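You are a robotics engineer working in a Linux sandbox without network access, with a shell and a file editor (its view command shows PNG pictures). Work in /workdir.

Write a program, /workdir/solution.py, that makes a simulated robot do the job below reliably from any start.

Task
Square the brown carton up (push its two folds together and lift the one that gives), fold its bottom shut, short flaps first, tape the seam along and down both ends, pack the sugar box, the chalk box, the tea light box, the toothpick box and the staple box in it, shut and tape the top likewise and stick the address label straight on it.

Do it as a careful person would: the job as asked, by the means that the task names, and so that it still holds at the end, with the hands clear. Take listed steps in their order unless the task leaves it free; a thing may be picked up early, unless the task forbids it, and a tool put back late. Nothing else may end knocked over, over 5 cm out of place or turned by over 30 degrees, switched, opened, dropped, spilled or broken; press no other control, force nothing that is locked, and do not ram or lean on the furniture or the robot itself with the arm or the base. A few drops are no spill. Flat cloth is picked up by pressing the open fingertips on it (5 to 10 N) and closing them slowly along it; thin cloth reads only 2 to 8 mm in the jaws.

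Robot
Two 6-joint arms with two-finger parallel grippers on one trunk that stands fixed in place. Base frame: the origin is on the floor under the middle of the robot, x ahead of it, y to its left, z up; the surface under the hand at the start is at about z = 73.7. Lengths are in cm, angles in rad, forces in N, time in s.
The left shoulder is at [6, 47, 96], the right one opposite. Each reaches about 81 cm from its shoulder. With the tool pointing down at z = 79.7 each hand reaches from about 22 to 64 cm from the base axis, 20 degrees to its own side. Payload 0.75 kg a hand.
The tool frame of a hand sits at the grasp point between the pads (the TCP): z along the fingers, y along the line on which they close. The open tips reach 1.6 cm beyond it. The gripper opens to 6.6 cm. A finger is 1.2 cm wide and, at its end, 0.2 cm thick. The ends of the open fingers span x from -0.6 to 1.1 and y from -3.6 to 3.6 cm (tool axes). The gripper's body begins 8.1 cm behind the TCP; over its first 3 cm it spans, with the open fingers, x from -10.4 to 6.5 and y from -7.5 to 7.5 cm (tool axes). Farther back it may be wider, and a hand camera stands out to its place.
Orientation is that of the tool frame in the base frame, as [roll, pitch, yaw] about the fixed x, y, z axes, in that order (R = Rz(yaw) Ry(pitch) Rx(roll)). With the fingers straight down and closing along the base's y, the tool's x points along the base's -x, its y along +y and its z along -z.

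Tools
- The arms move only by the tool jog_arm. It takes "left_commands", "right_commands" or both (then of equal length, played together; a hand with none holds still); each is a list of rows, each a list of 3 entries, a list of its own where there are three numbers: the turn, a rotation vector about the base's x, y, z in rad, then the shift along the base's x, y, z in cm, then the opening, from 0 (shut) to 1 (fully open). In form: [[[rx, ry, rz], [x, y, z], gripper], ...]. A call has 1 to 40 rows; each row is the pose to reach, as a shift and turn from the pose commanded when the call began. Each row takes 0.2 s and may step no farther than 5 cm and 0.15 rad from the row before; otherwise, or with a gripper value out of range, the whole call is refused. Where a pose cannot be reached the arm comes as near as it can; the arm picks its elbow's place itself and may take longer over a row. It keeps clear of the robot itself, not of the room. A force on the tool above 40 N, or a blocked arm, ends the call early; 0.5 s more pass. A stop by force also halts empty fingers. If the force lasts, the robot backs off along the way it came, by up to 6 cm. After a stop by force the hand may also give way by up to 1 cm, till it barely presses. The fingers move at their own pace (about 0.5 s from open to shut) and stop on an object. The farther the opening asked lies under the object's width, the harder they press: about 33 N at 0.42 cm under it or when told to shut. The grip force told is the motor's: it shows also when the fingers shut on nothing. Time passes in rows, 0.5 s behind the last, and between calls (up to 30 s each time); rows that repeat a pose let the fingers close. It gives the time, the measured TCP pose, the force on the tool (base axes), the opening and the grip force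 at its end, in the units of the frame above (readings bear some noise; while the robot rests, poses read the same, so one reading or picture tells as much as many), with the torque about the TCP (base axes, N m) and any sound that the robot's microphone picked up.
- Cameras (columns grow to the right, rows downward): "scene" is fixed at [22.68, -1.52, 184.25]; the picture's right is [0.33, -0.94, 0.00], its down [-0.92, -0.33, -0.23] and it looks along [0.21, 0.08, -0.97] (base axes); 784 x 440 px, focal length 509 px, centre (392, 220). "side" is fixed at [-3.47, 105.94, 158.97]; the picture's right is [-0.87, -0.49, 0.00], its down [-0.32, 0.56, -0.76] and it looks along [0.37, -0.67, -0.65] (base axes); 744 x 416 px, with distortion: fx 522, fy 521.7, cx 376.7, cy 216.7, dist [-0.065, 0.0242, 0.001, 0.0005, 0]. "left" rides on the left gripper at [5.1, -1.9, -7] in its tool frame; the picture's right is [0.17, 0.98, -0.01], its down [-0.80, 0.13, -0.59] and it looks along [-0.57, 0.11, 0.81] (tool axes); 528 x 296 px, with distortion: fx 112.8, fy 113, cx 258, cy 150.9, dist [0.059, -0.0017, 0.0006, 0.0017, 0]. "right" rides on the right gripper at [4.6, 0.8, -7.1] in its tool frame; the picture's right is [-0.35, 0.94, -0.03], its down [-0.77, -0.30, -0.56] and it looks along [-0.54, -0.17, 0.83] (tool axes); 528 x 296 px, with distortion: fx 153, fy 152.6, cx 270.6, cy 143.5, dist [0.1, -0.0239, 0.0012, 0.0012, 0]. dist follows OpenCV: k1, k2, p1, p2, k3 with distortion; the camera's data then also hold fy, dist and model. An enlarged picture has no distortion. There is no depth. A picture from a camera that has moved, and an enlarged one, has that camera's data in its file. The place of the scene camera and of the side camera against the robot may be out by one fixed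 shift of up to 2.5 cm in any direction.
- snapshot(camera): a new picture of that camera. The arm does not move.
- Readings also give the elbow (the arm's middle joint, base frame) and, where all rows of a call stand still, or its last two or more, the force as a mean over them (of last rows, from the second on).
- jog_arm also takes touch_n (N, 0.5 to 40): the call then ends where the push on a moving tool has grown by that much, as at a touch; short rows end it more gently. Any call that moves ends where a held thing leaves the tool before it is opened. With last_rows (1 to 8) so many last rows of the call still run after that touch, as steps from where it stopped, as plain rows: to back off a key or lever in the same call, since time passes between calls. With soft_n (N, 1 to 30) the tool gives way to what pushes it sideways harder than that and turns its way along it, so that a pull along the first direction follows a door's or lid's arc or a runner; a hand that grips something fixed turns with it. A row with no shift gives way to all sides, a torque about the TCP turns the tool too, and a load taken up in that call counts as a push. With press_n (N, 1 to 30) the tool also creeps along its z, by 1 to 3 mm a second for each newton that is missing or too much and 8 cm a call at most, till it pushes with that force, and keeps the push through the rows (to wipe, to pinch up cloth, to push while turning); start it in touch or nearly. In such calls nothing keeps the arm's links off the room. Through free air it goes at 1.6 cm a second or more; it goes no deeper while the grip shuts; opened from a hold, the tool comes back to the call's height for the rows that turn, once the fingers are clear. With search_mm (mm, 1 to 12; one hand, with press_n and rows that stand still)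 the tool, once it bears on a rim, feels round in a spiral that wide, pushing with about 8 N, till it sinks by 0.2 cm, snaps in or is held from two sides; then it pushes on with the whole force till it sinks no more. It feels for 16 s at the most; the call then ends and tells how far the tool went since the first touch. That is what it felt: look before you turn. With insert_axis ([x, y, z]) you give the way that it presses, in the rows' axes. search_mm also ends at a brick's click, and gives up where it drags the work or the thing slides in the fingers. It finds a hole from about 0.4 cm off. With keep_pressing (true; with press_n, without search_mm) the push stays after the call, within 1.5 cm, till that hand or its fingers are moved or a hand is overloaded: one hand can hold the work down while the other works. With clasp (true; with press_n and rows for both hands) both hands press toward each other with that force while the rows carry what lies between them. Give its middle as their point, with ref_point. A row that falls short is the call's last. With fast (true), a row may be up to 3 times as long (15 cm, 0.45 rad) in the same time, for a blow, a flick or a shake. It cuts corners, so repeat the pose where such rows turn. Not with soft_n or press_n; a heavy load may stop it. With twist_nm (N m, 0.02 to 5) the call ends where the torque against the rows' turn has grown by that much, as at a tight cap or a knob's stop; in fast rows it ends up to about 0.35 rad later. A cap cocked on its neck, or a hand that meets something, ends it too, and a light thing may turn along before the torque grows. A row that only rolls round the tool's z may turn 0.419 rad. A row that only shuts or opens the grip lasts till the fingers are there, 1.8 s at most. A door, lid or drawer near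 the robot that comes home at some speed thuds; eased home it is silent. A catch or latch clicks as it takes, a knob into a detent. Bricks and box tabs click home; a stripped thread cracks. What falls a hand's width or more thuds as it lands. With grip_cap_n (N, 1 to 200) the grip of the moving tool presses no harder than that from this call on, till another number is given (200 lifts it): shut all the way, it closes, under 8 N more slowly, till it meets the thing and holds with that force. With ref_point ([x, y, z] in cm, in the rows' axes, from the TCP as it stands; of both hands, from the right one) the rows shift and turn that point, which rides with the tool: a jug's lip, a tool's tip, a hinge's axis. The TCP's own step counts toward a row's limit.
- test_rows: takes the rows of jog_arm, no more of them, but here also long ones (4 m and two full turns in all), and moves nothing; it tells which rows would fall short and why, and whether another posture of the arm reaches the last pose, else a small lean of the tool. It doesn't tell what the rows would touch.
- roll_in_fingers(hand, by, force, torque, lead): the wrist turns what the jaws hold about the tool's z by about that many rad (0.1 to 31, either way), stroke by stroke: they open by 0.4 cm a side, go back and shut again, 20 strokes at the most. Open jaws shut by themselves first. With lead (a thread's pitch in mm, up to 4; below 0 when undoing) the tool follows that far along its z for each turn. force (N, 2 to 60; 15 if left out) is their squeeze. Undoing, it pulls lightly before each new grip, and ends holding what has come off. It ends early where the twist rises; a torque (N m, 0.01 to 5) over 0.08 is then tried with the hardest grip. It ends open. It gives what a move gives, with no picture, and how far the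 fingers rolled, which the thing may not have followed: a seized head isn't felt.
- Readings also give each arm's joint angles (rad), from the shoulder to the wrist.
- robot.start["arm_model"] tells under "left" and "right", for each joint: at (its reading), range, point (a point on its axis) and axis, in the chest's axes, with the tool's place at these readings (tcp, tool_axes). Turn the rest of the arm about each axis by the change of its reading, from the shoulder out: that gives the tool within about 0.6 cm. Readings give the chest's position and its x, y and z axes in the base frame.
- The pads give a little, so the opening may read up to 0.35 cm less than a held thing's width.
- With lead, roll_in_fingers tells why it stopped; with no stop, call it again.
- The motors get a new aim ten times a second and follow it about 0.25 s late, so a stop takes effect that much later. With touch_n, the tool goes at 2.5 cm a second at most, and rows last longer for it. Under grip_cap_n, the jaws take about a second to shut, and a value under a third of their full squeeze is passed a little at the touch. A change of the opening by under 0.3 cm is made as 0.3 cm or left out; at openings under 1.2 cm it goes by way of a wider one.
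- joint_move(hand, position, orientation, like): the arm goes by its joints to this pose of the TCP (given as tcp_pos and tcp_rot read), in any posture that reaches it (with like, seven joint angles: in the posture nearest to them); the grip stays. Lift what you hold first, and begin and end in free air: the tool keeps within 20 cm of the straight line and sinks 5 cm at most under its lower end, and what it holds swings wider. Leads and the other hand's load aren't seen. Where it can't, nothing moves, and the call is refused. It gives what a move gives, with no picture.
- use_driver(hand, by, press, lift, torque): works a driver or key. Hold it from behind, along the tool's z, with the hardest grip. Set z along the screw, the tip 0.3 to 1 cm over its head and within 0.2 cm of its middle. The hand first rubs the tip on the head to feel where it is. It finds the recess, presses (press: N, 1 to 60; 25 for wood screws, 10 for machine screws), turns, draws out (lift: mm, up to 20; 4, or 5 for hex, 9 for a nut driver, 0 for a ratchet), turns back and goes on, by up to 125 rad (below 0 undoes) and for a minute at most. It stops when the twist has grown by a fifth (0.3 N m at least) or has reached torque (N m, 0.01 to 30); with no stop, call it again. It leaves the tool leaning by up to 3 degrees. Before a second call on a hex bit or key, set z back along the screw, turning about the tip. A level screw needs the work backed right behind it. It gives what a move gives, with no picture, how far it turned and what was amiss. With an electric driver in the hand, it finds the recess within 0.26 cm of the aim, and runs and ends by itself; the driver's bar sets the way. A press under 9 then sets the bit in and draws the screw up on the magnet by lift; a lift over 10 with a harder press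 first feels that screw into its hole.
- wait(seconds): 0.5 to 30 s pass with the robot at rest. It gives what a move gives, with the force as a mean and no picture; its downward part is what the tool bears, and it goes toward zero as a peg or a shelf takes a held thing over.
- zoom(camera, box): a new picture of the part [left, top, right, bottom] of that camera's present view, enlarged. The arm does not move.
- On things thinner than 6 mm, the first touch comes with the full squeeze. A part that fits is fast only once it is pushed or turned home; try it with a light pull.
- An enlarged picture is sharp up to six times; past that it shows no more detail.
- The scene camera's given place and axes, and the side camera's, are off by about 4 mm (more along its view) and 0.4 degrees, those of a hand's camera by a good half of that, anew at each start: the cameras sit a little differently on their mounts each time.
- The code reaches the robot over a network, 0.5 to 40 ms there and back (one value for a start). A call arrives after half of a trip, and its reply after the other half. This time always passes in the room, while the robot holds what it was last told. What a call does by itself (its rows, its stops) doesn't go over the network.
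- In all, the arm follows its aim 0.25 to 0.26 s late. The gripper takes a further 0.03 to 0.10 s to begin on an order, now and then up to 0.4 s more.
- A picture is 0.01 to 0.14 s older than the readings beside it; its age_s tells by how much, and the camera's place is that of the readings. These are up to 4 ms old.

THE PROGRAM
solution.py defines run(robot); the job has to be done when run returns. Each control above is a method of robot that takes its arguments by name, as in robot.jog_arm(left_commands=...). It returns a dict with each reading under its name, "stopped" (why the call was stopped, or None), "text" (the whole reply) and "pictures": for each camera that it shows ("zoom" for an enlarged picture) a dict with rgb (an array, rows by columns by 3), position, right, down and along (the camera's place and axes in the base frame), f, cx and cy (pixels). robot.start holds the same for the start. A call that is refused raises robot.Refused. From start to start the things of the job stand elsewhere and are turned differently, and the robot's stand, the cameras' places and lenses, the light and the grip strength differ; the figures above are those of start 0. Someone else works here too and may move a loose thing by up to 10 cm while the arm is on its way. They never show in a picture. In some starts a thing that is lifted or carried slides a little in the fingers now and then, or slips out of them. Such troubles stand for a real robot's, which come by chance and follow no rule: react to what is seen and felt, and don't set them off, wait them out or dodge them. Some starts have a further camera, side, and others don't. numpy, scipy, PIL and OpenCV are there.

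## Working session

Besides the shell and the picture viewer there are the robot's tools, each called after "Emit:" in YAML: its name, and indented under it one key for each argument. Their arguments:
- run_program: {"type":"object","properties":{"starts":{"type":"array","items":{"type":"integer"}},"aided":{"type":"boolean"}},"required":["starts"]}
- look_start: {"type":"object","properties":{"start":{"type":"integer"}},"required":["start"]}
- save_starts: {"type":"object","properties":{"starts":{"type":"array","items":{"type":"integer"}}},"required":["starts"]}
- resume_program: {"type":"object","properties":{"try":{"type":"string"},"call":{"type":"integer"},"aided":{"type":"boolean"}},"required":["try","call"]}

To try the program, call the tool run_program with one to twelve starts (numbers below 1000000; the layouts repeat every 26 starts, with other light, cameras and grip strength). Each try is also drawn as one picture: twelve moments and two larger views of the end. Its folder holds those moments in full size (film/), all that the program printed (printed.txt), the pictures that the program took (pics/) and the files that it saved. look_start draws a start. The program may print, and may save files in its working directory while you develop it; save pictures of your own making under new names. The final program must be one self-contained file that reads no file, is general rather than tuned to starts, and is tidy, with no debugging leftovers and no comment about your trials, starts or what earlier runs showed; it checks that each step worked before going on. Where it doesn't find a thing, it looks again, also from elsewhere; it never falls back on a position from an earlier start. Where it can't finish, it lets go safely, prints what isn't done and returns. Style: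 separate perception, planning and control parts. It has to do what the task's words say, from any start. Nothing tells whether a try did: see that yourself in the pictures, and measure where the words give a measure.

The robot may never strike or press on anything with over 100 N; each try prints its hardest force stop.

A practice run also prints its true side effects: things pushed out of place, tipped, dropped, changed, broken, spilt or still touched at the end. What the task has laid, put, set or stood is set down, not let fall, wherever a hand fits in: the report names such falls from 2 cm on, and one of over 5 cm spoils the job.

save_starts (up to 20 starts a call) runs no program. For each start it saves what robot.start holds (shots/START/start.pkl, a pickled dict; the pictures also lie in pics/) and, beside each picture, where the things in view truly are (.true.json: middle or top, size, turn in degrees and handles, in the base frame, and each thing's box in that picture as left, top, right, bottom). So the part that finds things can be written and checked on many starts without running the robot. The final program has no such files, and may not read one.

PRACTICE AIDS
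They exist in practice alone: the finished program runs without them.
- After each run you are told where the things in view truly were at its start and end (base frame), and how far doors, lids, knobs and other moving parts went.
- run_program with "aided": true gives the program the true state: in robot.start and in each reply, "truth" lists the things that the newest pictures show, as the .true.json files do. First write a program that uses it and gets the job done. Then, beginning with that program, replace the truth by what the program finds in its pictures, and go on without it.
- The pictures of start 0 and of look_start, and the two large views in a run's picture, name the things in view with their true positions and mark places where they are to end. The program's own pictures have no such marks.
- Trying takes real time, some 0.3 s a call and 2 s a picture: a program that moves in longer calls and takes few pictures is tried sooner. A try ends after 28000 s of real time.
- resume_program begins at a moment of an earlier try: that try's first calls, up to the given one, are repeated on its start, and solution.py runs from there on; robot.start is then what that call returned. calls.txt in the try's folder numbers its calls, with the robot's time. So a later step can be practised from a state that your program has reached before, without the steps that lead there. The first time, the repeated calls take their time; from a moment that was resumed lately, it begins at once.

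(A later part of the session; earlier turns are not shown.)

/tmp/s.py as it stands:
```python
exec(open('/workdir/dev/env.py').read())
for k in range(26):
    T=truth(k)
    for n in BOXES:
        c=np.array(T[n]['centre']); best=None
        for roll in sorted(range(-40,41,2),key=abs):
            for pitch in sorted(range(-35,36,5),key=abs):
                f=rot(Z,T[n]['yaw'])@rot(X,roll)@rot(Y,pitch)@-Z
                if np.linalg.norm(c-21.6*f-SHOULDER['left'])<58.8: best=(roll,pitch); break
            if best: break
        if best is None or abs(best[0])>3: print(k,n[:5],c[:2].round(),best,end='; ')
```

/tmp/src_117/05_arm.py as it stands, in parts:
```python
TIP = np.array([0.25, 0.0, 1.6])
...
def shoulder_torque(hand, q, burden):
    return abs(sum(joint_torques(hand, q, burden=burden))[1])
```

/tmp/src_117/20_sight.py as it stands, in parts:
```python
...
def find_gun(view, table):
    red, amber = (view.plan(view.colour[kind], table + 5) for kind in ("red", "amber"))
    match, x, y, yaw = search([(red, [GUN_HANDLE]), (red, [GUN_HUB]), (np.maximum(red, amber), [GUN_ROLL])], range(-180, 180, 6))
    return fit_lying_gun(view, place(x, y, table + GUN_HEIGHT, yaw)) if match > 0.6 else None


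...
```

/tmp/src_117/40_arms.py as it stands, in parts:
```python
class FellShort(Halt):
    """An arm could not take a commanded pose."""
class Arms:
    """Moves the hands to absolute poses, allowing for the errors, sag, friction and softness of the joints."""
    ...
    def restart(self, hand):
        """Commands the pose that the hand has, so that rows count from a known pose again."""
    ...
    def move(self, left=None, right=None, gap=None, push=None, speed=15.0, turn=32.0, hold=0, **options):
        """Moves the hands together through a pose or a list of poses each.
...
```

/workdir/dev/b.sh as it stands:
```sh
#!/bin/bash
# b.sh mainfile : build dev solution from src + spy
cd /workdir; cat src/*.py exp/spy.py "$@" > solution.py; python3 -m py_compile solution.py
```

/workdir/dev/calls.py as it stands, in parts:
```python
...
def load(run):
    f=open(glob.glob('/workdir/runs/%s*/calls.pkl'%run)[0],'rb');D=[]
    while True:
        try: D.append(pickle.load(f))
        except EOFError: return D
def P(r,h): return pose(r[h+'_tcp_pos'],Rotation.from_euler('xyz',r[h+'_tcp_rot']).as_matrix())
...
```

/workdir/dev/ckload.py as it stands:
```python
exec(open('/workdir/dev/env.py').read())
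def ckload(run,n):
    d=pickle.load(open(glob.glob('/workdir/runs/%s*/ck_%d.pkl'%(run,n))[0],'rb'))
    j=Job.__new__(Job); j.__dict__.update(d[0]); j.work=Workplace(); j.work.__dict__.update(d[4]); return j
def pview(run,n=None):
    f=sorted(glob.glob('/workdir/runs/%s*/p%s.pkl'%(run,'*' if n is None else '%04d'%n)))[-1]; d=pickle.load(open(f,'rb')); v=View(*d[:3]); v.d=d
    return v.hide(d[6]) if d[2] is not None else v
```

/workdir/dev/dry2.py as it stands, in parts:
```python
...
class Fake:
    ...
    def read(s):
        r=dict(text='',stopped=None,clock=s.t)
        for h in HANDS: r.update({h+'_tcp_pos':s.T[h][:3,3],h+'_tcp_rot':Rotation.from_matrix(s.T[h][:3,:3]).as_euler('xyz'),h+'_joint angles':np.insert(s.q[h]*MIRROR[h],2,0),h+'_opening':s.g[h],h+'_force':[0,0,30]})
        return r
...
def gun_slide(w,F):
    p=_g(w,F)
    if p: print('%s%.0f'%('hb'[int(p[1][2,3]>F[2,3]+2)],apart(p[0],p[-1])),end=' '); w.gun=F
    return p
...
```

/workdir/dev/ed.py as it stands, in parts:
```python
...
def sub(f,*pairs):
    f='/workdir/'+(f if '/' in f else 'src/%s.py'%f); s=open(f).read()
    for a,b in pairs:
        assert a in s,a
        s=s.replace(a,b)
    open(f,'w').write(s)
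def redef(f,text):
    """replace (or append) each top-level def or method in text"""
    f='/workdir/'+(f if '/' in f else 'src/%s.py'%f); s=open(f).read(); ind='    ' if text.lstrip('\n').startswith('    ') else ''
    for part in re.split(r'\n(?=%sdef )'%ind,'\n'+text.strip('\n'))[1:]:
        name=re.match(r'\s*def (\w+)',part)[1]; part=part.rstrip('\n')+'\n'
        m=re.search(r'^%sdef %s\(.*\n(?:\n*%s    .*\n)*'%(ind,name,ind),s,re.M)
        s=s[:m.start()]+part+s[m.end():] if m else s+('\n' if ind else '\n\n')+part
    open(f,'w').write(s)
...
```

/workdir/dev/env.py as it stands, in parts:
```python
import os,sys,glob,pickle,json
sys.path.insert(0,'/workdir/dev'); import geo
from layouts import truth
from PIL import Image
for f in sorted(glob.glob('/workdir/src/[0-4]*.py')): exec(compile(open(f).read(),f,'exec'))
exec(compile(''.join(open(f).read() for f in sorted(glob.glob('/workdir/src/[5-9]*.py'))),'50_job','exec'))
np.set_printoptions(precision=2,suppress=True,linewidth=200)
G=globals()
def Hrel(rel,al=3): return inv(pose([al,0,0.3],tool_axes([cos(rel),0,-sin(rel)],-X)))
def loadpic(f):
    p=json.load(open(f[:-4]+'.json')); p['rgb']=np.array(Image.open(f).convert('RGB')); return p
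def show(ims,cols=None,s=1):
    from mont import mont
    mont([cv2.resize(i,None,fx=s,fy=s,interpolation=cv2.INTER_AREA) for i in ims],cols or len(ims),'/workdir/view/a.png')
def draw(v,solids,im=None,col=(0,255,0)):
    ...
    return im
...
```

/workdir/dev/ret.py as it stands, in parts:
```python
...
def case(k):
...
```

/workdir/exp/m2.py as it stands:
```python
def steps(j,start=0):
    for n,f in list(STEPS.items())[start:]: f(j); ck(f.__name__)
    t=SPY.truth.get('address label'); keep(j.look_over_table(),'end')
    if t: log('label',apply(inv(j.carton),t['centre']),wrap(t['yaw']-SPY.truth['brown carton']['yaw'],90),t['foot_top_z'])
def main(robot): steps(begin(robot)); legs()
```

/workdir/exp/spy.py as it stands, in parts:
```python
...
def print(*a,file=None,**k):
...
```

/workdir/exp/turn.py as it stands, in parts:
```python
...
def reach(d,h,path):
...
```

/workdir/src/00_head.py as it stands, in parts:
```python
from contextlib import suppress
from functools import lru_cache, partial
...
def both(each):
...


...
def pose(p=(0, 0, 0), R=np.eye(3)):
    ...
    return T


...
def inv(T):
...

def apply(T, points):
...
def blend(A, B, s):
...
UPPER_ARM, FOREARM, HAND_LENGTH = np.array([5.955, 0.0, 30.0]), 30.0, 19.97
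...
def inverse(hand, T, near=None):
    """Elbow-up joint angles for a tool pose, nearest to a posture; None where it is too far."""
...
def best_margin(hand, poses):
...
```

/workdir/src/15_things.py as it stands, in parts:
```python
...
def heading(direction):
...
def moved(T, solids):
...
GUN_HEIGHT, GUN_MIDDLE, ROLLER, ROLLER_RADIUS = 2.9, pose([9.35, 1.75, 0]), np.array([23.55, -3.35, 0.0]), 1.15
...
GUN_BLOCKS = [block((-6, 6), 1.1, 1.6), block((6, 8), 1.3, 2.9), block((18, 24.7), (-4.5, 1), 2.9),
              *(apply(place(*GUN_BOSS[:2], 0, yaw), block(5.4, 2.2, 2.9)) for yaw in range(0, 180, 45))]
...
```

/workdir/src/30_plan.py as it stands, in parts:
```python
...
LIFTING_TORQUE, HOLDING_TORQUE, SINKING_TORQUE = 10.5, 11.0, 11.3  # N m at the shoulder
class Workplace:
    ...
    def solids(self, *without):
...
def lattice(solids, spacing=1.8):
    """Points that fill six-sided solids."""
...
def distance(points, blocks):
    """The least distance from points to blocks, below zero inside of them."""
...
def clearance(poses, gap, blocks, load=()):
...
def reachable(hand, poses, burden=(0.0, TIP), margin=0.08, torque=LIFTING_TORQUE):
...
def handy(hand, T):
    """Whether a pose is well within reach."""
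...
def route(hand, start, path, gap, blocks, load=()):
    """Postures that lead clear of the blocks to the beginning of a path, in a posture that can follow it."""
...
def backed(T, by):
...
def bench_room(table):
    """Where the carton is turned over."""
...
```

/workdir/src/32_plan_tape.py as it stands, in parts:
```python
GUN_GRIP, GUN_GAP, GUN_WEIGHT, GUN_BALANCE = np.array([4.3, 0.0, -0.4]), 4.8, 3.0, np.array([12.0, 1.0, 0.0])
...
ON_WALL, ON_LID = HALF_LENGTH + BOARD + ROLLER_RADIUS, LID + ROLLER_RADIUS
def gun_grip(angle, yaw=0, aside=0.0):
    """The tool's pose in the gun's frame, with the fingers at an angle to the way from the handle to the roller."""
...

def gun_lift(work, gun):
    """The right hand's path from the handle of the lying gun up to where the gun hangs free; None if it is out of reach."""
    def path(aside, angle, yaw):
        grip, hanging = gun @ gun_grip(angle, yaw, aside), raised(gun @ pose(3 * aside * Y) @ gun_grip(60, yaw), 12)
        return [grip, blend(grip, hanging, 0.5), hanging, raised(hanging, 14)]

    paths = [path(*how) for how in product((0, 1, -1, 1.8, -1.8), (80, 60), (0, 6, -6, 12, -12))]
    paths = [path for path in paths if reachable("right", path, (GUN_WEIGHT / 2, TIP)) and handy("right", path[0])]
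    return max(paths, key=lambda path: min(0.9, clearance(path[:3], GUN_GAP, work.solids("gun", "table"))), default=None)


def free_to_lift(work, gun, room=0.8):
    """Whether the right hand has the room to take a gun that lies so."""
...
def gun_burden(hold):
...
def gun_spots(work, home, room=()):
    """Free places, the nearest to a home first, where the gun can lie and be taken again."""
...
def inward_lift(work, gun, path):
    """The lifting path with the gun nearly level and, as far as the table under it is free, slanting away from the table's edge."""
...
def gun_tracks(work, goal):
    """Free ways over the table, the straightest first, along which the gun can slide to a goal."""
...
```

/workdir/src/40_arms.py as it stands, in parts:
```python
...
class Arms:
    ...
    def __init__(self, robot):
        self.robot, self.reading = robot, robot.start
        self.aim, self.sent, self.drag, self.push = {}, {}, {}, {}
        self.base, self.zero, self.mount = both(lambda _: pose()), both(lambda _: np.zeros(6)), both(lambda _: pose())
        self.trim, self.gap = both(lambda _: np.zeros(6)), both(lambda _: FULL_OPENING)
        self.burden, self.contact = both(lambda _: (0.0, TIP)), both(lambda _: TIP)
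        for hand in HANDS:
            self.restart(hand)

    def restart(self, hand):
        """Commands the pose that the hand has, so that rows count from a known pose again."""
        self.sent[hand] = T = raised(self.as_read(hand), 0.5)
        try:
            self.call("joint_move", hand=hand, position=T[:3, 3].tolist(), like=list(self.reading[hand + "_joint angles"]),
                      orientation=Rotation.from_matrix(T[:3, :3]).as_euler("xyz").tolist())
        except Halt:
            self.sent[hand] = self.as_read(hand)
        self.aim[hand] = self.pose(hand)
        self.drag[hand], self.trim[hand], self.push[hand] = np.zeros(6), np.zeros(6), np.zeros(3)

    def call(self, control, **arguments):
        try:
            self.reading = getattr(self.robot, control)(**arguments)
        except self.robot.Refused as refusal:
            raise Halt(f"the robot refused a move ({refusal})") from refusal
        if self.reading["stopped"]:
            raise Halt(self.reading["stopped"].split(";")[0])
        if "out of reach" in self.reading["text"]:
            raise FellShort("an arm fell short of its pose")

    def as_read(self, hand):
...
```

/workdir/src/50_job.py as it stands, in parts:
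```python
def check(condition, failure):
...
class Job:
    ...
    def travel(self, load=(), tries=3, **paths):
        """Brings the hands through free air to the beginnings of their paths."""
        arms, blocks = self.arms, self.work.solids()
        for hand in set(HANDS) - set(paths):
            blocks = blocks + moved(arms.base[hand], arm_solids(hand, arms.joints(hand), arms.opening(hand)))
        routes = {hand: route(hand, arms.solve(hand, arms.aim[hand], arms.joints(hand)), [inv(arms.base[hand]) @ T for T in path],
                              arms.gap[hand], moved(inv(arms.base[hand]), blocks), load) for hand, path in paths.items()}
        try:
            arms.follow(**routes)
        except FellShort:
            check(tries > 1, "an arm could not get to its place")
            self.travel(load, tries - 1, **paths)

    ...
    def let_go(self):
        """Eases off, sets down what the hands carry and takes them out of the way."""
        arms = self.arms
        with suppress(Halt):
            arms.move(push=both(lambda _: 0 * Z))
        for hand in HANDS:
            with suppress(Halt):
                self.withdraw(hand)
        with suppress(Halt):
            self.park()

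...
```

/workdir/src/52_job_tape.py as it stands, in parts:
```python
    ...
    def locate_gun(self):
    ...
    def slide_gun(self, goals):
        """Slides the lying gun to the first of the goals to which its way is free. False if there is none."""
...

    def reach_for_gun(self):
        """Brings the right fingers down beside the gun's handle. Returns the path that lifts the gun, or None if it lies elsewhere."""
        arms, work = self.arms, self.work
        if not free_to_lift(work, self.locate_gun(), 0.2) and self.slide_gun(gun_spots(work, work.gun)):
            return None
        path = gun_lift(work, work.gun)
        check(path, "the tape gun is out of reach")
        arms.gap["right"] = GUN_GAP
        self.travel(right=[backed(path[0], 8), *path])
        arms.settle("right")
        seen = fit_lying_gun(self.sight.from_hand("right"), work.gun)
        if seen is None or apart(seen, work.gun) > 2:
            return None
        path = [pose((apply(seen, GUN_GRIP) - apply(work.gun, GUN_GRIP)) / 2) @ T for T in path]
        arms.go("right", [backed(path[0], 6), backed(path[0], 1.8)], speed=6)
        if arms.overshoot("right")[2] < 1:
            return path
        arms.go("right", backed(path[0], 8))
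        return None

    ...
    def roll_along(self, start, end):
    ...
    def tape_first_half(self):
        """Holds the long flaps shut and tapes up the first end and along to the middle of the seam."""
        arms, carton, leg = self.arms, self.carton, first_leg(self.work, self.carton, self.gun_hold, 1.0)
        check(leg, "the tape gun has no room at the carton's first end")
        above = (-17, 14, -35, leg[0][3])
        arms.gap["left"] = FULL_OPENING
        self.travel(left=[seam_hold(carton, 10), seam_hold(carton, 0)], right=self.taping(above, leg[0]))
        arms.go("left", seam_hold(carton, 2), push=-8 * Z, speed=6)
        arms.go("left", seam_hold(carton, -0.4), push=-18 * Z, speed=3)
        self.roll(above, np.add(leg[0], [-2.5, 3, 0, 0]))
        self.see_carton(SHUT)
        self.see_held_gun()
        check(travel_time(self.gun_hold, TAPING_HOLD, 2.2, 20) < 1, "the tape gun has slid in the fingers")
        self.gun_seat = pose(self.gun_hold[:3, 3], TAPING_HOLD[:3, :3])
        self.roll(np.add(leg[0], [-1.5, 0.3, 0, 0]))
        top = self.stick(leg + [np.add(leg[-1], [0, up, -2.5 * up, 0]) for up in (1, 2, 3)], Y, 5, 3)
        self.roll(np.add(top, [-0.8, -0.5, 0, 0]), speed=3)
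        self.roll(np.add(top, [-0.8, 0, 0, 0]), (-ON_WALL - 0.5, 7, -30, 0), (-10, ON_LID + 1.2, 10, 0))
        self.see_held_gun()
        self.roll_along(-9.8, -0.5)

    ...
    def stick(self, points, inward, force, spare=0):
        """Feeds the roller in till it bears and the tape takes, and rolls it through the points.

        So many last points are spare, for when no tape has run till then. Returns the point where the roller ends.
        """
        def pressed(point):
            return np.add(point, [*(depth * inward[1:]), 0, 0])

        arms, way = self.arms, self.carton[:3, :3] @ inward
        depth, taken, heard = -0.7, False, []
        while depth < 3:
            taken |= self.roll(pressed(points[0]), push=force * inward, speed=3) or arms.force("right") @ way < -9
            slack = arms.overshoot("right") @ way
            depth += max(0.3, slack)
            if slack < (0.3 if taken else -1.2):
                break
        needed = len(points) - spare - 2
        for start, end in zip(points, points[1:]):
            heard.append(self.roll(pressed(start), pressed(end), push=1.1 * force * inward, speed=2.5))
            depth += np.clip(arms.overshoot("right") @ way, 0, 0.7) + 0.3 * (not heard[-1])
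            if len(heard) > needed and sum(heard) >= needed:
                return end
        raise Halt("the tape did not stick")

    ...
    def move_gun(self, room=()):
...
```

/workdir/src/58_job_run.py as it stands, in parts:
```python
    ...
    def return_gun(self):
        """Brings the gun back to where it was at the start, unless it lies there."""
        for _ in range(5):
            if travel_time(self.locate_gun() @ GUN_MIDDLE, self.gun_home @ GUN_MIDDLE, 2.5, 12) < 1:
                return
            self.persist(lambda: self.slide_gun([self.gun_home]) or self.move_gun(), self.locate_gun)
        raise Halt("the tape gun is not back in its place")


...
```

```bash
cd /workdir && cat > /tmp/t.py <<'E'
exec(open('/workdir/dev/ckload.py').read())
j=ckload('124_start10',652); w=j.work
print('home',j.gun_home[:3,3],heading(j.gun_home[:3,0]),'put',w.gun[:3,3],heading(w.gun[:3,0]))
for n in (656,676):
    v=pview('124_start10',n); w.gun=find_gun(v,w.table); print(w.gun[:3,3],heading(w.gun[:3,0]),free_to_lift(w,w.gun,0.2))
    tr=list(islice(gun_tracks(w,j.gun_home),4)); print(len(tr), gun_slide(w,j.gun_home) is not None)
    points, blocks= lattice(GUN_BLOCKS, 2.5), w.solids("gun", "table")
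    print([round(distance(apply(blend(w.gun @ GUN_MIDDLE, j.gun_home @ GUN_MIDDLE, s) @ inv(GUN_MIDDLE),points),blocks),1) for s in np.linspace(0,1,13)])
    for t in tr[:1]:
        hold=gun_grip(80); path = [backed(t[0] @ hold, 7), *(T @ hold for T in t), backed(t[-1] @ hold, 7)]
        print(best_margin('right',path),[round(shoulder_torque('right',inverse('right',T),(0,TIP)),1) for T in path],clearance(path, GUN_GAP, blocks))
show([draw(v,w.solids('table','platform')+moved(j.gun_home,GUN_BLOCKS))],s=.7)
E
python3 /tmp/t.py; cat src/33_plan_label.py
```

```text
home [ 51.16 -20.44  77.47] -4.130649344354107 put [ 61.15 -30.45  77.47] -16.130649344354108
[ 61.98 -32.56  77.47] -3.4430710071693627 False
4 False
[np.float64(1.0), np.float64(0.4), np.float64(-0.3), np.float64(-0.2), np.float64(0.7), np.float64(1.5), np.float64(2.6), np.float64(3.3), np.float64(4.4), np.float64(5.3), np.float64(6.2), np.float64(7.2), np.float64(8.1)]
0.027057931851244277 [np.float64(9.7), np.float64(10.0), np.float64(10.1), np.float64(10.1), np.float64(10.2), np.float64(10.2), np.float64(10.1), np.float64(10.0), np.float64(9.9), np.float64(9.8), np.float64(9.7), np.float64(9.5), np.float64(9.3), np.float64(9.0), np.float64(8.7)] 2.374877027175714
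[ 61.89 -31.27  77.47] -15.860838584979476 True
4 True
[np.float64(1.5), np.float64(0.7), np.float64(0.8), np.float64(1.6), np.float64(1.9), np.float64(2.7), np.float64(3.3), np.float64(4.0), np.float64(4.8), np.float64(5.5), np.float64(6.4), np.float64(7.2), np.float64(8.1)]
0.10143213568897469 [np.float64(9.7), np.float64(10.0), np.float64(9.9), np.float64(9.9), np.float64(9.9), np.float64(9.8), np.float64(9.8), np.float64(9.7), np.float64(9.6), np.float64(9.5), np.float64(9.4), np.float64(9.3), np.float64(9.2), np.float64(9.0), np.float64(8.7)] 2.9083418524984626


LABEL_BENCH, LABEL_PLACE = (41.0, 6.0, 53.0), place(-3.1, 0, LID, 90)
DROOP = pose([-0.2, 0, -1.4], rot(X, 11) @ rot(Y, 19))  # how the label hangs from its corner


def label_grip(bearing, bracket, pitch=0):
    """The right hand, in the label's frame, holding the left corner of its free end."""
    return at([np.interp(bearing, [-90, -60], [-4.8, -4.3]), 2.0, 0], rot(Z, bearing) @ tool_axes([cos(pitch), 0, -sin(pitch)], bracket * Y))


def peeling(label, grip):
    """The right hand's path to the label and off the feeder with it."""
    return [raised(backed(label @ grip, 4), 9), backed(label @ grip, 4), label @ grip, label @ pose([-1, 0, 4]) @ grip, raised(label @ grip, 16)]


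def label_grips(work, carton):
    """The grip that takes the label, and the same grip with the hand level, which lays it on the carton."""
    blocks, body = work.solids("gun", "carton", "feeder"), [apply(carton, block(8, 11, LID))]
    for pitch, bearing, bracket in product((10, 15, 20), (-60, -75, -90, -45), (1, -1)):
        grip, level = label_grip(bearing, bracket, pitch), label_grip(bearing, bracket)
        taking, laying = peeling(work.label, grip), [raised(backed(carton @ LABEL_PLACE @ level, back), 1.4) for back in (0, 4)]
        if reachable("right", taking) and reachable("right", laying) \
                and min(clearance(taking, 0.0, blocks + body), clearance(laying, 0.0, blocks + work.feeder)) > 1:
            return grip, level
    raise Halt("the label is out of reach")


def label_room(work, carton, goal):
    """Where the carton and the right hand will pass till the label is on."""
    poses = sliding(work, "right", carton, goal)[1:-1:3] + peeling(work.label, label_grips(work, goal)[0])[1:3]
    return [apply(blend(carton, goal, share), block(9, 12, LID)) for share in (0.3, 0.6, 1)] + [part for T in poses for part in moved(T, hand_solids(3))]


def dabbing(x, up):
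    """The left hand over a place along the laid label."""
    return at([x, 0, up], tool_axes([-sin(25), 0, -cos(25)], -X), [-0.6, 0, 1.6])
```

View /workdir/view/a.png

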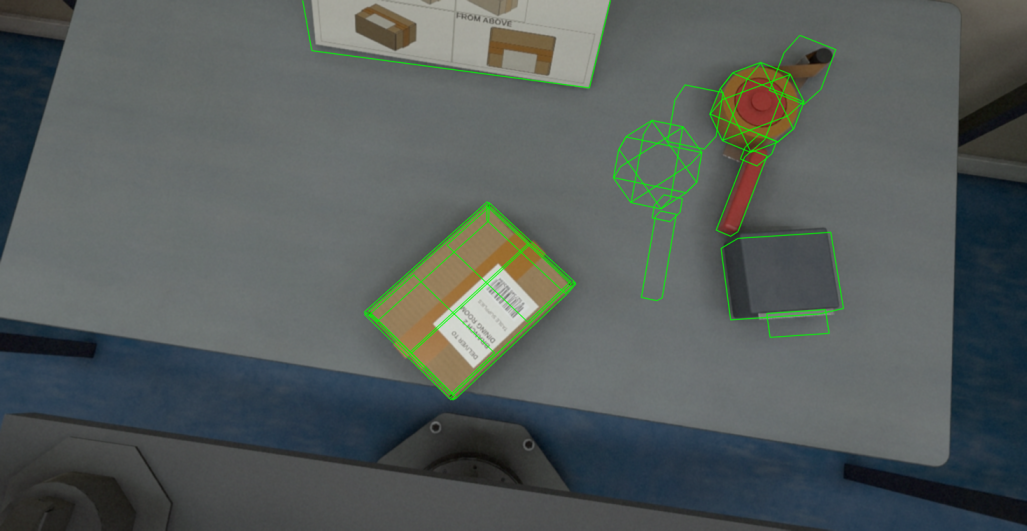

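```bash
cd /workdir && cat dev/all.sh; cat dev/dry.py | head -70; ls dev
```

```text
#!/bin/bash
cd /workdir; (python3 dev/dry2.py "$1" $(seq 0 12) > /tmp/d1.txt 2>&1 &  python3 dev/dry2.py "$1" $(seq 13 25) > /tmp/d2.txt 2>&1; wait); cat /tmp/d1.txt /tmp/d2.txt | sed -E 's/ [0-9]+ calls [0-9]+s//; s/array//g; s/  +/ /g' | cut -c1-200 | uniq | tr '\n' ';' | cut -c1-900
#!/usr/bin/env python3
"""dry.py [start] : run solution.py against a kinematic fake robot (no physics)"""
import sys,os,runpy,pickle,json,shutil,numpy as np
from scipy.spatial.transform import Rotation
sys.path.insert(0,'/workdir/dev'); import geo
shutil.rmtree('/tmp/dry',ignore_errors=True); os.makedirs('/tmp/dry'); os.chdir('/tmp/dry')
M=runpy.run_path('/workdir/solution.py'); G=M['run'].__globals__
k=int(sys.argv[1]) if len(sys.argv)>1 else 8
class Fake:
    Refused=RuntimeError; fake=True
    def __init__(s):
        s.start=pickle.load(open('/workdir/shots/%d/start.pkl'%k,'rb'))
        t=json.load(open('/workdir/shots/%d/pics/000_scene.true.json'%k)); s.start['truth']=[v for v in t.values() if isinstance(v,list)][0]
    def reply(s,**new):
        r=dict(s.d.reading); r.update(new,text='',stopped=None,truth=list(s.d.truth.values())); return r
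    def put(s,h,T,q): return {h+'_tcp_pos':T[:3,3],h+'_tcp_rot':Rotation.from_matrix(T[:3,:3]).as_euler('xyz'),h+'_joint angles':np.insert(q*G['MIRROR'][h],2,0)}
    def jog_arm(s,**k):
        new={}; tr={h:[(s.d.aim[h],s.d.joints(h))] for h in G['HANDS']}
        for h in G['HANDS']:
            if h+'_commands' not in k: continue
            rows=k[h+'_commands']; S=s.d.sent[h]; R0=Rotation.from_rotvec(rows[-1][0]).as_matrix().T@S[:3,:3]; p0=S[:3,3]-rows[-1][1]; q=s.d.joints(h); worst=(9,None)
            for r in rows:
                T=G['pose'](p0+r[1],Rotation.from_rotvec(r[0]).as_matrix()@R0); m=G['posture_margin'](h,[T],q); q1=G['inverse'](h,T,q); q=q if q1 is None else q1
                if m<worst[0]: worst=(m,q)
            if worst[0]<0.03: print('DRY call',s.d.n+1,h,'margin %.2f'%worst[0],worst[1].round(2))
            new.update(s.put(h,s.d.aim[h],G['inverse'](h,s.d.aim[h],q)))
            tr[h]=[(T,G['inverse'](h,T)) for T in s.paths[h]]
        out={}
        n=max(map(len,tr.values()))
        for i in sorted({*range(0,n,2),n-1}):
            A={h:geo.arm(G,h,*t[min(i,len(t)-1)],s.d.gap[h],s.d.v['H'] if h=='right' and s.d.burden[h][0]>2 else None) for h,t in tr.items()}
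            for key,c in (('arms',geo.near(A['left'],A['right'])),*((h,geo.room(A[h],73.2)) for h in A)): out[key]=min(out.get(key,(99,)),c+(i,))
        for key,c in out.items():
            if c[0]<(3.5 if key=='arms' else 1.5): print('DRY call',s.d.n+1,key,*c,'/',n)
        return s.reply(**new)
    def joint_move(s,hand,position,orientation,like):
        print('DRY swing',s.d.n+1,hand)
        return s.reply(**{hand+'_tcp_pos':position,hand+'_tcp_rot':orientation,hand+'_joint angles':like})
    def snapshot(s,camera): return s.reply(pictures={camera:s.start['pictures'][camera]})
    def zoom(s,camera,box): return s.reply(pictures={'zoom':s.start['pictures'][camera]})
    def wait(s,seconds): return s.reply()
f=Fake(); init=G['Dev'].__init__
def ini(d,*a,**k): f.d=d; init(d,*a,**k)
G['Dev'].__init__=ini; cm=G['Arms'].commands; f.paths={}
def com(d,h,path,*a): f.paths[h]=path; return cm(d,h,path,*a)
G['Arms'].commands=com
M['run'](f)
t=open('log.txt').read()
print('DRY ok' if 'File "' not in t else t[t.index('File "'):][-500:])
all.sh
b.sh
c.sh
calls.py
ckload.py
dry.py
dry2.py
dry_more.py
ed.py
env.py
fitf.py
fith.py
fitj.py
fitk.py
folds.py
g.sh
geo.py
grid.py
held.py
holds.py
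l.sh
layouts.py
mont.py
ov.py
push.py
ret.py
s.sh
short.py
t.sh
top.py
v.py
w.py
work.py
x.sh
```

```bash
cd /workdir && cat dev/work.py; cat dev/ret.py; cat dev/ed.py
```

```text
def workplace(k):
    f='/tmp/wp%d.pkl'%k
    if os.path.exists(f): d,F=pickle.load(open(f,'rb')); w=Workplace(); w.__dict__.update(d); return w,F
    t=truth(k); i=t['brown carton inside']; F=place(*apply(place(*i['top'],i['yaw']),[7.5,4.45,-7.85]),i['yaw']+90); w=Workplace(); w.table=z=F[2,3]
    w.boxes={n:place(*t[n]['centre'],t[n]['yaw']) for n in BOXES}; w.carton=[apply(F,FLAT_CARTON)]
    w.label=place(*t['address label']['centre'],t['address label']['yaw']+90); w.feeder=[apply(w.label,FEEDER)]
    v=View(loadpic(glob.glob('/workdir/shots/%d/pics/*scene.png'%k)[0]))
    w.top=outline_mask([PLAN[(cv2.morphologyEx((v.plan(v.colour['table']*(v.light>.85),z)>.5).astype('u1'),cv2.MORPH_OPEN,np.ones((15,15)))>0)&(PLAN[...,0]>21)]]); w.sign=find_sign(v,z,w.top>outline_mask([apply(T,box_corners(n)*1.8) for n,T in w.boxes.items()]))
    g=t.get('red tape gun'); w.gun=place(*g['handles'][0],g['yaw']) if g else find_gun(v,z)
    if w.gun is None: print('(no gun %d)'%k); w.gun=F@place(-5,-33,2.9,0)
    pickle.dump((w.__dict__,F),open(f,'wb')); return w,F
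exec(open('/workdir/dev/env.py').read()); exec(open('/workdir/dev/work.py').read())
def case(k):
    f='/tmp/ret%d.pkl'%k
    if not os.path.exists(f):
        w,flat=workplace(k); home=w.gun; w.boxes={}; z=w.table+LID+BOARD/2; K=place(*BENCH[:2],z,45); w.carton=moved(K,carton_panels(SHUT,False))
        K=finishing_place(w,next(starting_places(w,K)),TAPING_HOLD); w.carton=moved(K,carton_panels(SHUT,False)); goal=place(*LABEL_BENCH[:2],z,LABEL_BENCH[2])
        room=label_room(w,K,goal); w.gun=next(gun_spots(w,home,room)); w.carton=moved(goal,carton_panels(SHUT,False)); pickle.dump((w.__dict__,home,K,goal,room),open(f,'wb'))
    d,*r=pickle.load(open(f,'rb')); w=Workplace(); w.__dict__.update(d); return (w,*r)
def plot(groups,text):
    im=np.full((200,230,3),255,'u1')
    for solids,col in groups:
        for s in solids: cv2.polylines(im,[cv2.convexHull(np.round(np.c_[(20-s[:,1]),(85-s[:,0])]*2.5*16).astype(np.int32))],True,col,1,cv2.LINE_AA,4)
    cv2.putText(im,text,(3,12),0,.4,(0,0,0)); return im
import re
def sub(f,*pairs):
    f='/workdir/'+(f if '/' in f else 'src/%s.py'%f); s=open(f).read()
    for a,b in pairs:
        assert a in s,a
        s=s.replace(a,b)
    open(f,'w').write(s)
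def redef(f,text):
    """replace (or append) each top-level def or method in text"""
    f='/workdir/'+(f if '/' in f else 'src/%s.py'%f); s=open(f).read(); ind='    ' if text.lstrip('\n').startswith('    ') else ''
    for part in re.split(r'\n(?=%sdef )'%ind,'\n'+text.strip('\n'))[1:]:
        name=re.match(r'\s*def (\w+)',part)[1]; part=part.rstrip('\n')+'\n'
        m=re.search(r'^%sdef %s\(.*\n(?:\n*%s    .*\n)*'%(ind,name,ind),s,re.M)
        s=s[:m.start()]+part+s[m.end():] if m else s+('\n' if ind else '\n\n')+part
    open(f,'w').write(s)
def undef(f,*names):
    f='/workdir/'+(f if '/' in f else 'src/%s.py'%f); s=open(f).read()
    for name in names:
        m=re.search(r'\n+^( *)def %s\(.*\n(?:\n*\1    .*\n)*'%name,s,re.M); s=s[:m.start()]+'\n'+s[m.end():]
    open(f,'w').write(s)
```

```bash
cd /workdir && cat > /tmp/t.py <<'E'
exec(open('/workdir/dev/ret.py').read())
def tq(w,g):
    p=gun_lift(w,g)
    if not p: return 'x'
    return '%.1f/%.1f'%tuple(shoulder_torque('right',inverse('right',q[-1]),gun_burden(gun_grip(25))) for q in (p,inward_lift(w,g,p)))
for k in range(26):
    w,home,K,goal,room=case(k); park=w.gun
    b=next(gun_spots(w,home,bench_room(w.table)))
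    print(k,tq(w,home),tq(w,b),tq(w,park),'S' if gun_slide(w,home) else 'L',end=' | ',flush=True)
E
python3 /tmp/t.py
```

```text
0 7.7/9.8 7.2/10.4 10.2/10.2 S | 1 5.8/7.9 5.8/7.9 8.1/10.3 S | 2 4.5/4.5 4.5/6.8 2.8/5.6 S | 3 8.5/9.9 9.4/9.4 11.4/11.4 L | 4 6.5/8.9 6.5/8.9 6.7/9.2 S | 5 6.6/9.9 6.6/9.9 6.8/10.0 S | 6 6.4/6.4 6.4/6.4 8.6/8.6 S | 7 7.5/9.9 6.5/8.7 6.6/9.0 S | 8 6.4/8.5 6.4/8.5 6.5/8.9 S | 9 5.9/8.3 5.7/9.0 6.7/9.2 S | 10 9.6/9.6 9.6/9.6 10.6/10.6 S | 11 5.1/5.1 5.1/5.1 2.5/2.5 S | 12 6.6/6.6 6.6/6.6 10.4/10.4 L | 13 5.1/5.1 5.1/5.1 8.3/8.3 S | 14 6.3/8.5 5.8/7.9 7.4/10.0 S | 15 7.1/7.1 7.1/7.1 8.5/10.2 S | 16 5.9/8.7 5.6/8.8 3.9/6.2 S | 17 9.7/9.7 9.7/9.7 9.7/9.7 S | 18 5.6/6.8 7.0/9.2 8.1/10.5 L | 19 8.4/10.3 9.5/10.4 10.1/10.1 S | 20 10.1/10.1 10.1/10.1 11.0/11.0 S | 21 3.5/3.7 3.5/3.7 2.1/2.1 S | 22 7.5/9.6 7.2/9.4 9.5/9.5 S | 23 7.4/9.6 7.7/9.9 4.5/6.4 S | 24 6.5/8.9 6.5/8.9 8.5/8.5 S | 25 5.5/7.5 4.9/8.0 2.9/6.1 S | 
```

```bash
cd /workdir && cat > /tmp/e.py <<'E'
exec(open('/workdir/dev/ed.py').read())
redef('32_plan_tape','''
def free_to_lift(work, gun, room=0.8, torque=10.2):
    """Whether the right hand has the room and the strength to take a gun that lies so."""
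    path = gun_lift(work, gun)
    return bool(path) and clearance(path, GUN_GAP, work.solids("gun", "table")) > room \\
        and reachable("right", path[-1:], gun_burden(gun_grip(25)), torque=torque)
''')
sub('52_job_tape',('''    def reach_for_gun(self):''','''    def free_gun(self):
        """Slides the gun to where it can be lifted, if it lies hemmed in or too far off. True if it was slid."""
        work = self.work
        return not free_to_lift(work, work.gun, 0.2, LIFTING_TORQUE) and self.slide_gun(gun_spots(work, work.gun))

    def reach_for_gun(self):'''),
('''        if not free_to_lift(work, self.locate_gun(), 0.2) and self.slide_gun(gun_spots(work, work.gun)):
''','''        self.locate_gun()
        if self.free_gun():
'''),
("(-10, ON_LID + 1.2, 10, 0))","(-9, ON_LID + 1.2, 10, 0))"),("roll_along(-9.8,","roll_along(-9.6,"),
('''        while depth < 3:
            taken''','''        while True:
            check(depth < 3, "the tape gun's roller found no hold")
            taken'''))
sub('58_job_run',("self.slide_gun([self.gun_home]) or self.move_gun()","self.slide_gun([self.gun_home]) or self.free_gun() or self.move_gun()"))
sub('00_head',("from contextlib","import re\nfrom contextlib"))
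sub('40_arms',('''        if "out of reach" in self.reading["text"]:
            raise FellShort("an arm fell short of its pose")
''','''        for hand, report in re.findall(r"(left|right) hand out of reach(.*)", self.reading["text"]):
            shortfalls = np.array(re.findall(r"short by ([\\d.]+) cm and ([\\d.]+) rad", report) or [[np.inf] * 2], float)
            self.adrift[hand] += np.max(shortfalls * [1, HAND_LENGTH])
            if self.adrift[hand] > 1.2:
                raise FellShort("an arm fell short of its pose")
'''),
("self.aim, self.sent, self.drag, self.push = {}, {}, {}, {}","self.aim, self.sent, self.drag, self.push, self.adrift = {}, {}, {}, {}, both(lambda _: 0.0)"),
('''        self.aim[hand] = self.pose(hand)
''','''        self.aim[hand], self.adrift[hand] = self.pose(hand), 0.0
'''))
sub('50_job',('''        routes = {hand: route(''','''        for hand in paths:
            if arms.adrift[hand]:
                arms.restart(hand)
        routes = {hand: route('''),
('''            arms.move(push=both(lambda _: 0 * Z))
''','''            arms.move(**both(arms.pose), push=both(lambda _: 0 * Z))
'''))
E
python3 /tmp/e.py && rm /tmp/ret*.pkl && python3 /tmp/t.py; grep -h "out of reach" runs/*/log.txt | sed -E 's/ \[.*//; s/[0-9]+/N/g; s/(left|right)/H/' | cut -c1-250 | sort | uniq -c | sort -rn | head -12
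```

```text
0 7.7/9.8 7.2/10.4 10.1/10.1 S | 1 5.8/7.9 5.8/7.9 8.1/10.3 S | 2 4.5/4.5 4.5/6.8 2.8/5.6 S | 3 8.5/9.9 9.4/9.4 3.3/3.3 S | 4 6.5/8.9 6.5/8.9 6.7/9.2 S | 5 6.6/9.9 6.6/9.9 6.8/10.0 S | 6 6.4/6.4 6.4/6.4 8.6/8.6 S | 7 7.5/9.9 6.5/8.7 6.6/9.0 S | 8 6.4/8.5 6.4/8.5 6.5/8.9 S | 9 5.9/8.3 5.7/9.0 6.7/9.2 S | 10 9.6/9.6 9.6/9.6 11.1/11.1 S | 11 5.1/5.1 5.1/5.1 2.5/2.5 S | 12 6.6/6.6 6.6/6.6 9.5/10.3 L | 13 5.1/5.1 5.1/5.1 8.3/8.3 S | 14 6.3/8.5 5.8/7.9 7.4/10.0 S | 15 7.1/7.1 7.1/7.1 8.5/10.2 S | 16 5.9/8.7 5.6/8.8 3.9/6.2 S | 17 9.7/9.7 9.7/9.7 9.7/9.7 S | 18 5.6/6.8 7.0/9.2 8.1/10.5 L | 19 8.4/10.3 9.5/10.4 10.1/10.1 S | 20 10.1/10.1 10.1/10.1 10.1/10.1 S | 21 3.5/3.7 3.5/3.7 2.1/2.1 S | 22 7.5/9.6 7.2/9.4 9.5/9.5 S | 23 7.4/9.6 7.7/9.9 4.5/6.4 S | 24 6.5/8.9 6.5/8.9 8.5/8.5 S | 25 5.5/7.5 4.9/8.0 2.9/6.1 S |      26   !N  H hand out of reach, approached as far as the arm can: row N (row N: joint N at its end (N is at the shoulder); short by N.N cm and N.N rad)
     12     
     10   !N  H hand out of reach, approached as far as the arm can: row N (row N: the arm would meet the robot's body; short by N.N cm and N.N rad)
      9   !N  H hand out of reach, approached as far as the arm can: row N (row N: the arm can't take that pose from this posture; short by N.N cm and N.N rad)
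      4     None
      2 FAIL
      1 Trying again: the tape gun is out of reach.
      1 (-N, -N, -N, -N, -N, -N, -N, -N, -N, N)
      1 (-N, -N, -N, -N, -N)
```

```bash
cd /workdir && cat > /tmp/e.py <<'E'
exec(open('/workdir/dev/ed.py').read())
redef('32_plan_tape','''
def free_to_lift(work, gun, room=0.8, torque=10.2):
    """Whether the right hand has the room and the strength to take a gun that lies so."""
    path = gun_lift(work, gun, torque)
    return bool(path) and clearance(path, GUN_GAP, work.solids("gun", "table")) > room
''')
sub('32_plan_tape',("def gun_lift(work, gun):","def gun_lift(work, gun, torque=LIFTING_TORQUE):"),
('''if reachable("right", path, (GUN_WEIGHT / 2, TIP)) and handy("right", path[0])]''',
'''if reachable("right", path, (GUN_WEIGHT / 2, TIP)) and handy("right", path[0])
             and reachable("right", path[-1:], gun_burden(gun_grip(25)), torque=torque)]'''))
E
python3 /tmp/e.py && rm /tmp/ret*.pkl && python3 /tmp/t.py; dev/b.sh exp/m2.py
```

```text
0 7.7/9.8 7.2/10.4 10.2/10.2 S | 1 5.8/7.9 5.8/7.9 8.1/10.3 S | 2 4.5/4.5 4.5/6.8 2.8/5.6 S | 3 8.5/9.9 9.4/9.4 3.3/3.3 S | 4 6.5/8.9 6.5/8.9 6.7/9.2 S | 5 6.6/9.9 6.6/9.9 6.8/10.0 S | 6 6.4/6.4 6.4/6.4 8.6/8.6 S | 7 7.5/9.9 6.5/8.7 6.6/9.0 S | 8 6.4/8.5 6.4/8.5 6.5/8.9 S | 9 5.9/8.3 5.7/9.0 6.7/9.2 S | 10 9.6/9.6 9.6/9.6 10.3/10.3 S | 11 5.1/5.1 5.1/5.1 2.5/2.5 S | 12 6.6/6.6 6.6/6.6 9.5/10.3 L | 13 5.1/5.1 5.1/5.1 8.3/8.3 S | 14 6.3/8.5 5.8/7.9 7.4/10.0 S | 15 7.1/7.1 7.1/7.1 8.5/10.2 S | 16 5.9/8.7 5.6/8.8 3.9/6.2 S | 17 9.7/9.7 9.7/9.7 9.7/9.7 S | 18 5.6/6.8 7.0/9.2 8.1/10.5 L | 19 8.4/10.3 9.5/10.4 10.1/10.1 S | 20 10.1/10.1 10.1/10.1 10.1/10.1 S | 21 3.5/3.7 3.5/3.7 2.1/2.1 S | 22 7.5/9.6 7.2/9.4 9.5/9.5 S | 23 7.4/9.6 7.7/9.9 4.5/6.4 S | 24 6.5/8.9 6.5/8.9 8.5/8.5 S | 25 5.5/7.5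 4.9/8.0 2.9/6.1 S | 
```

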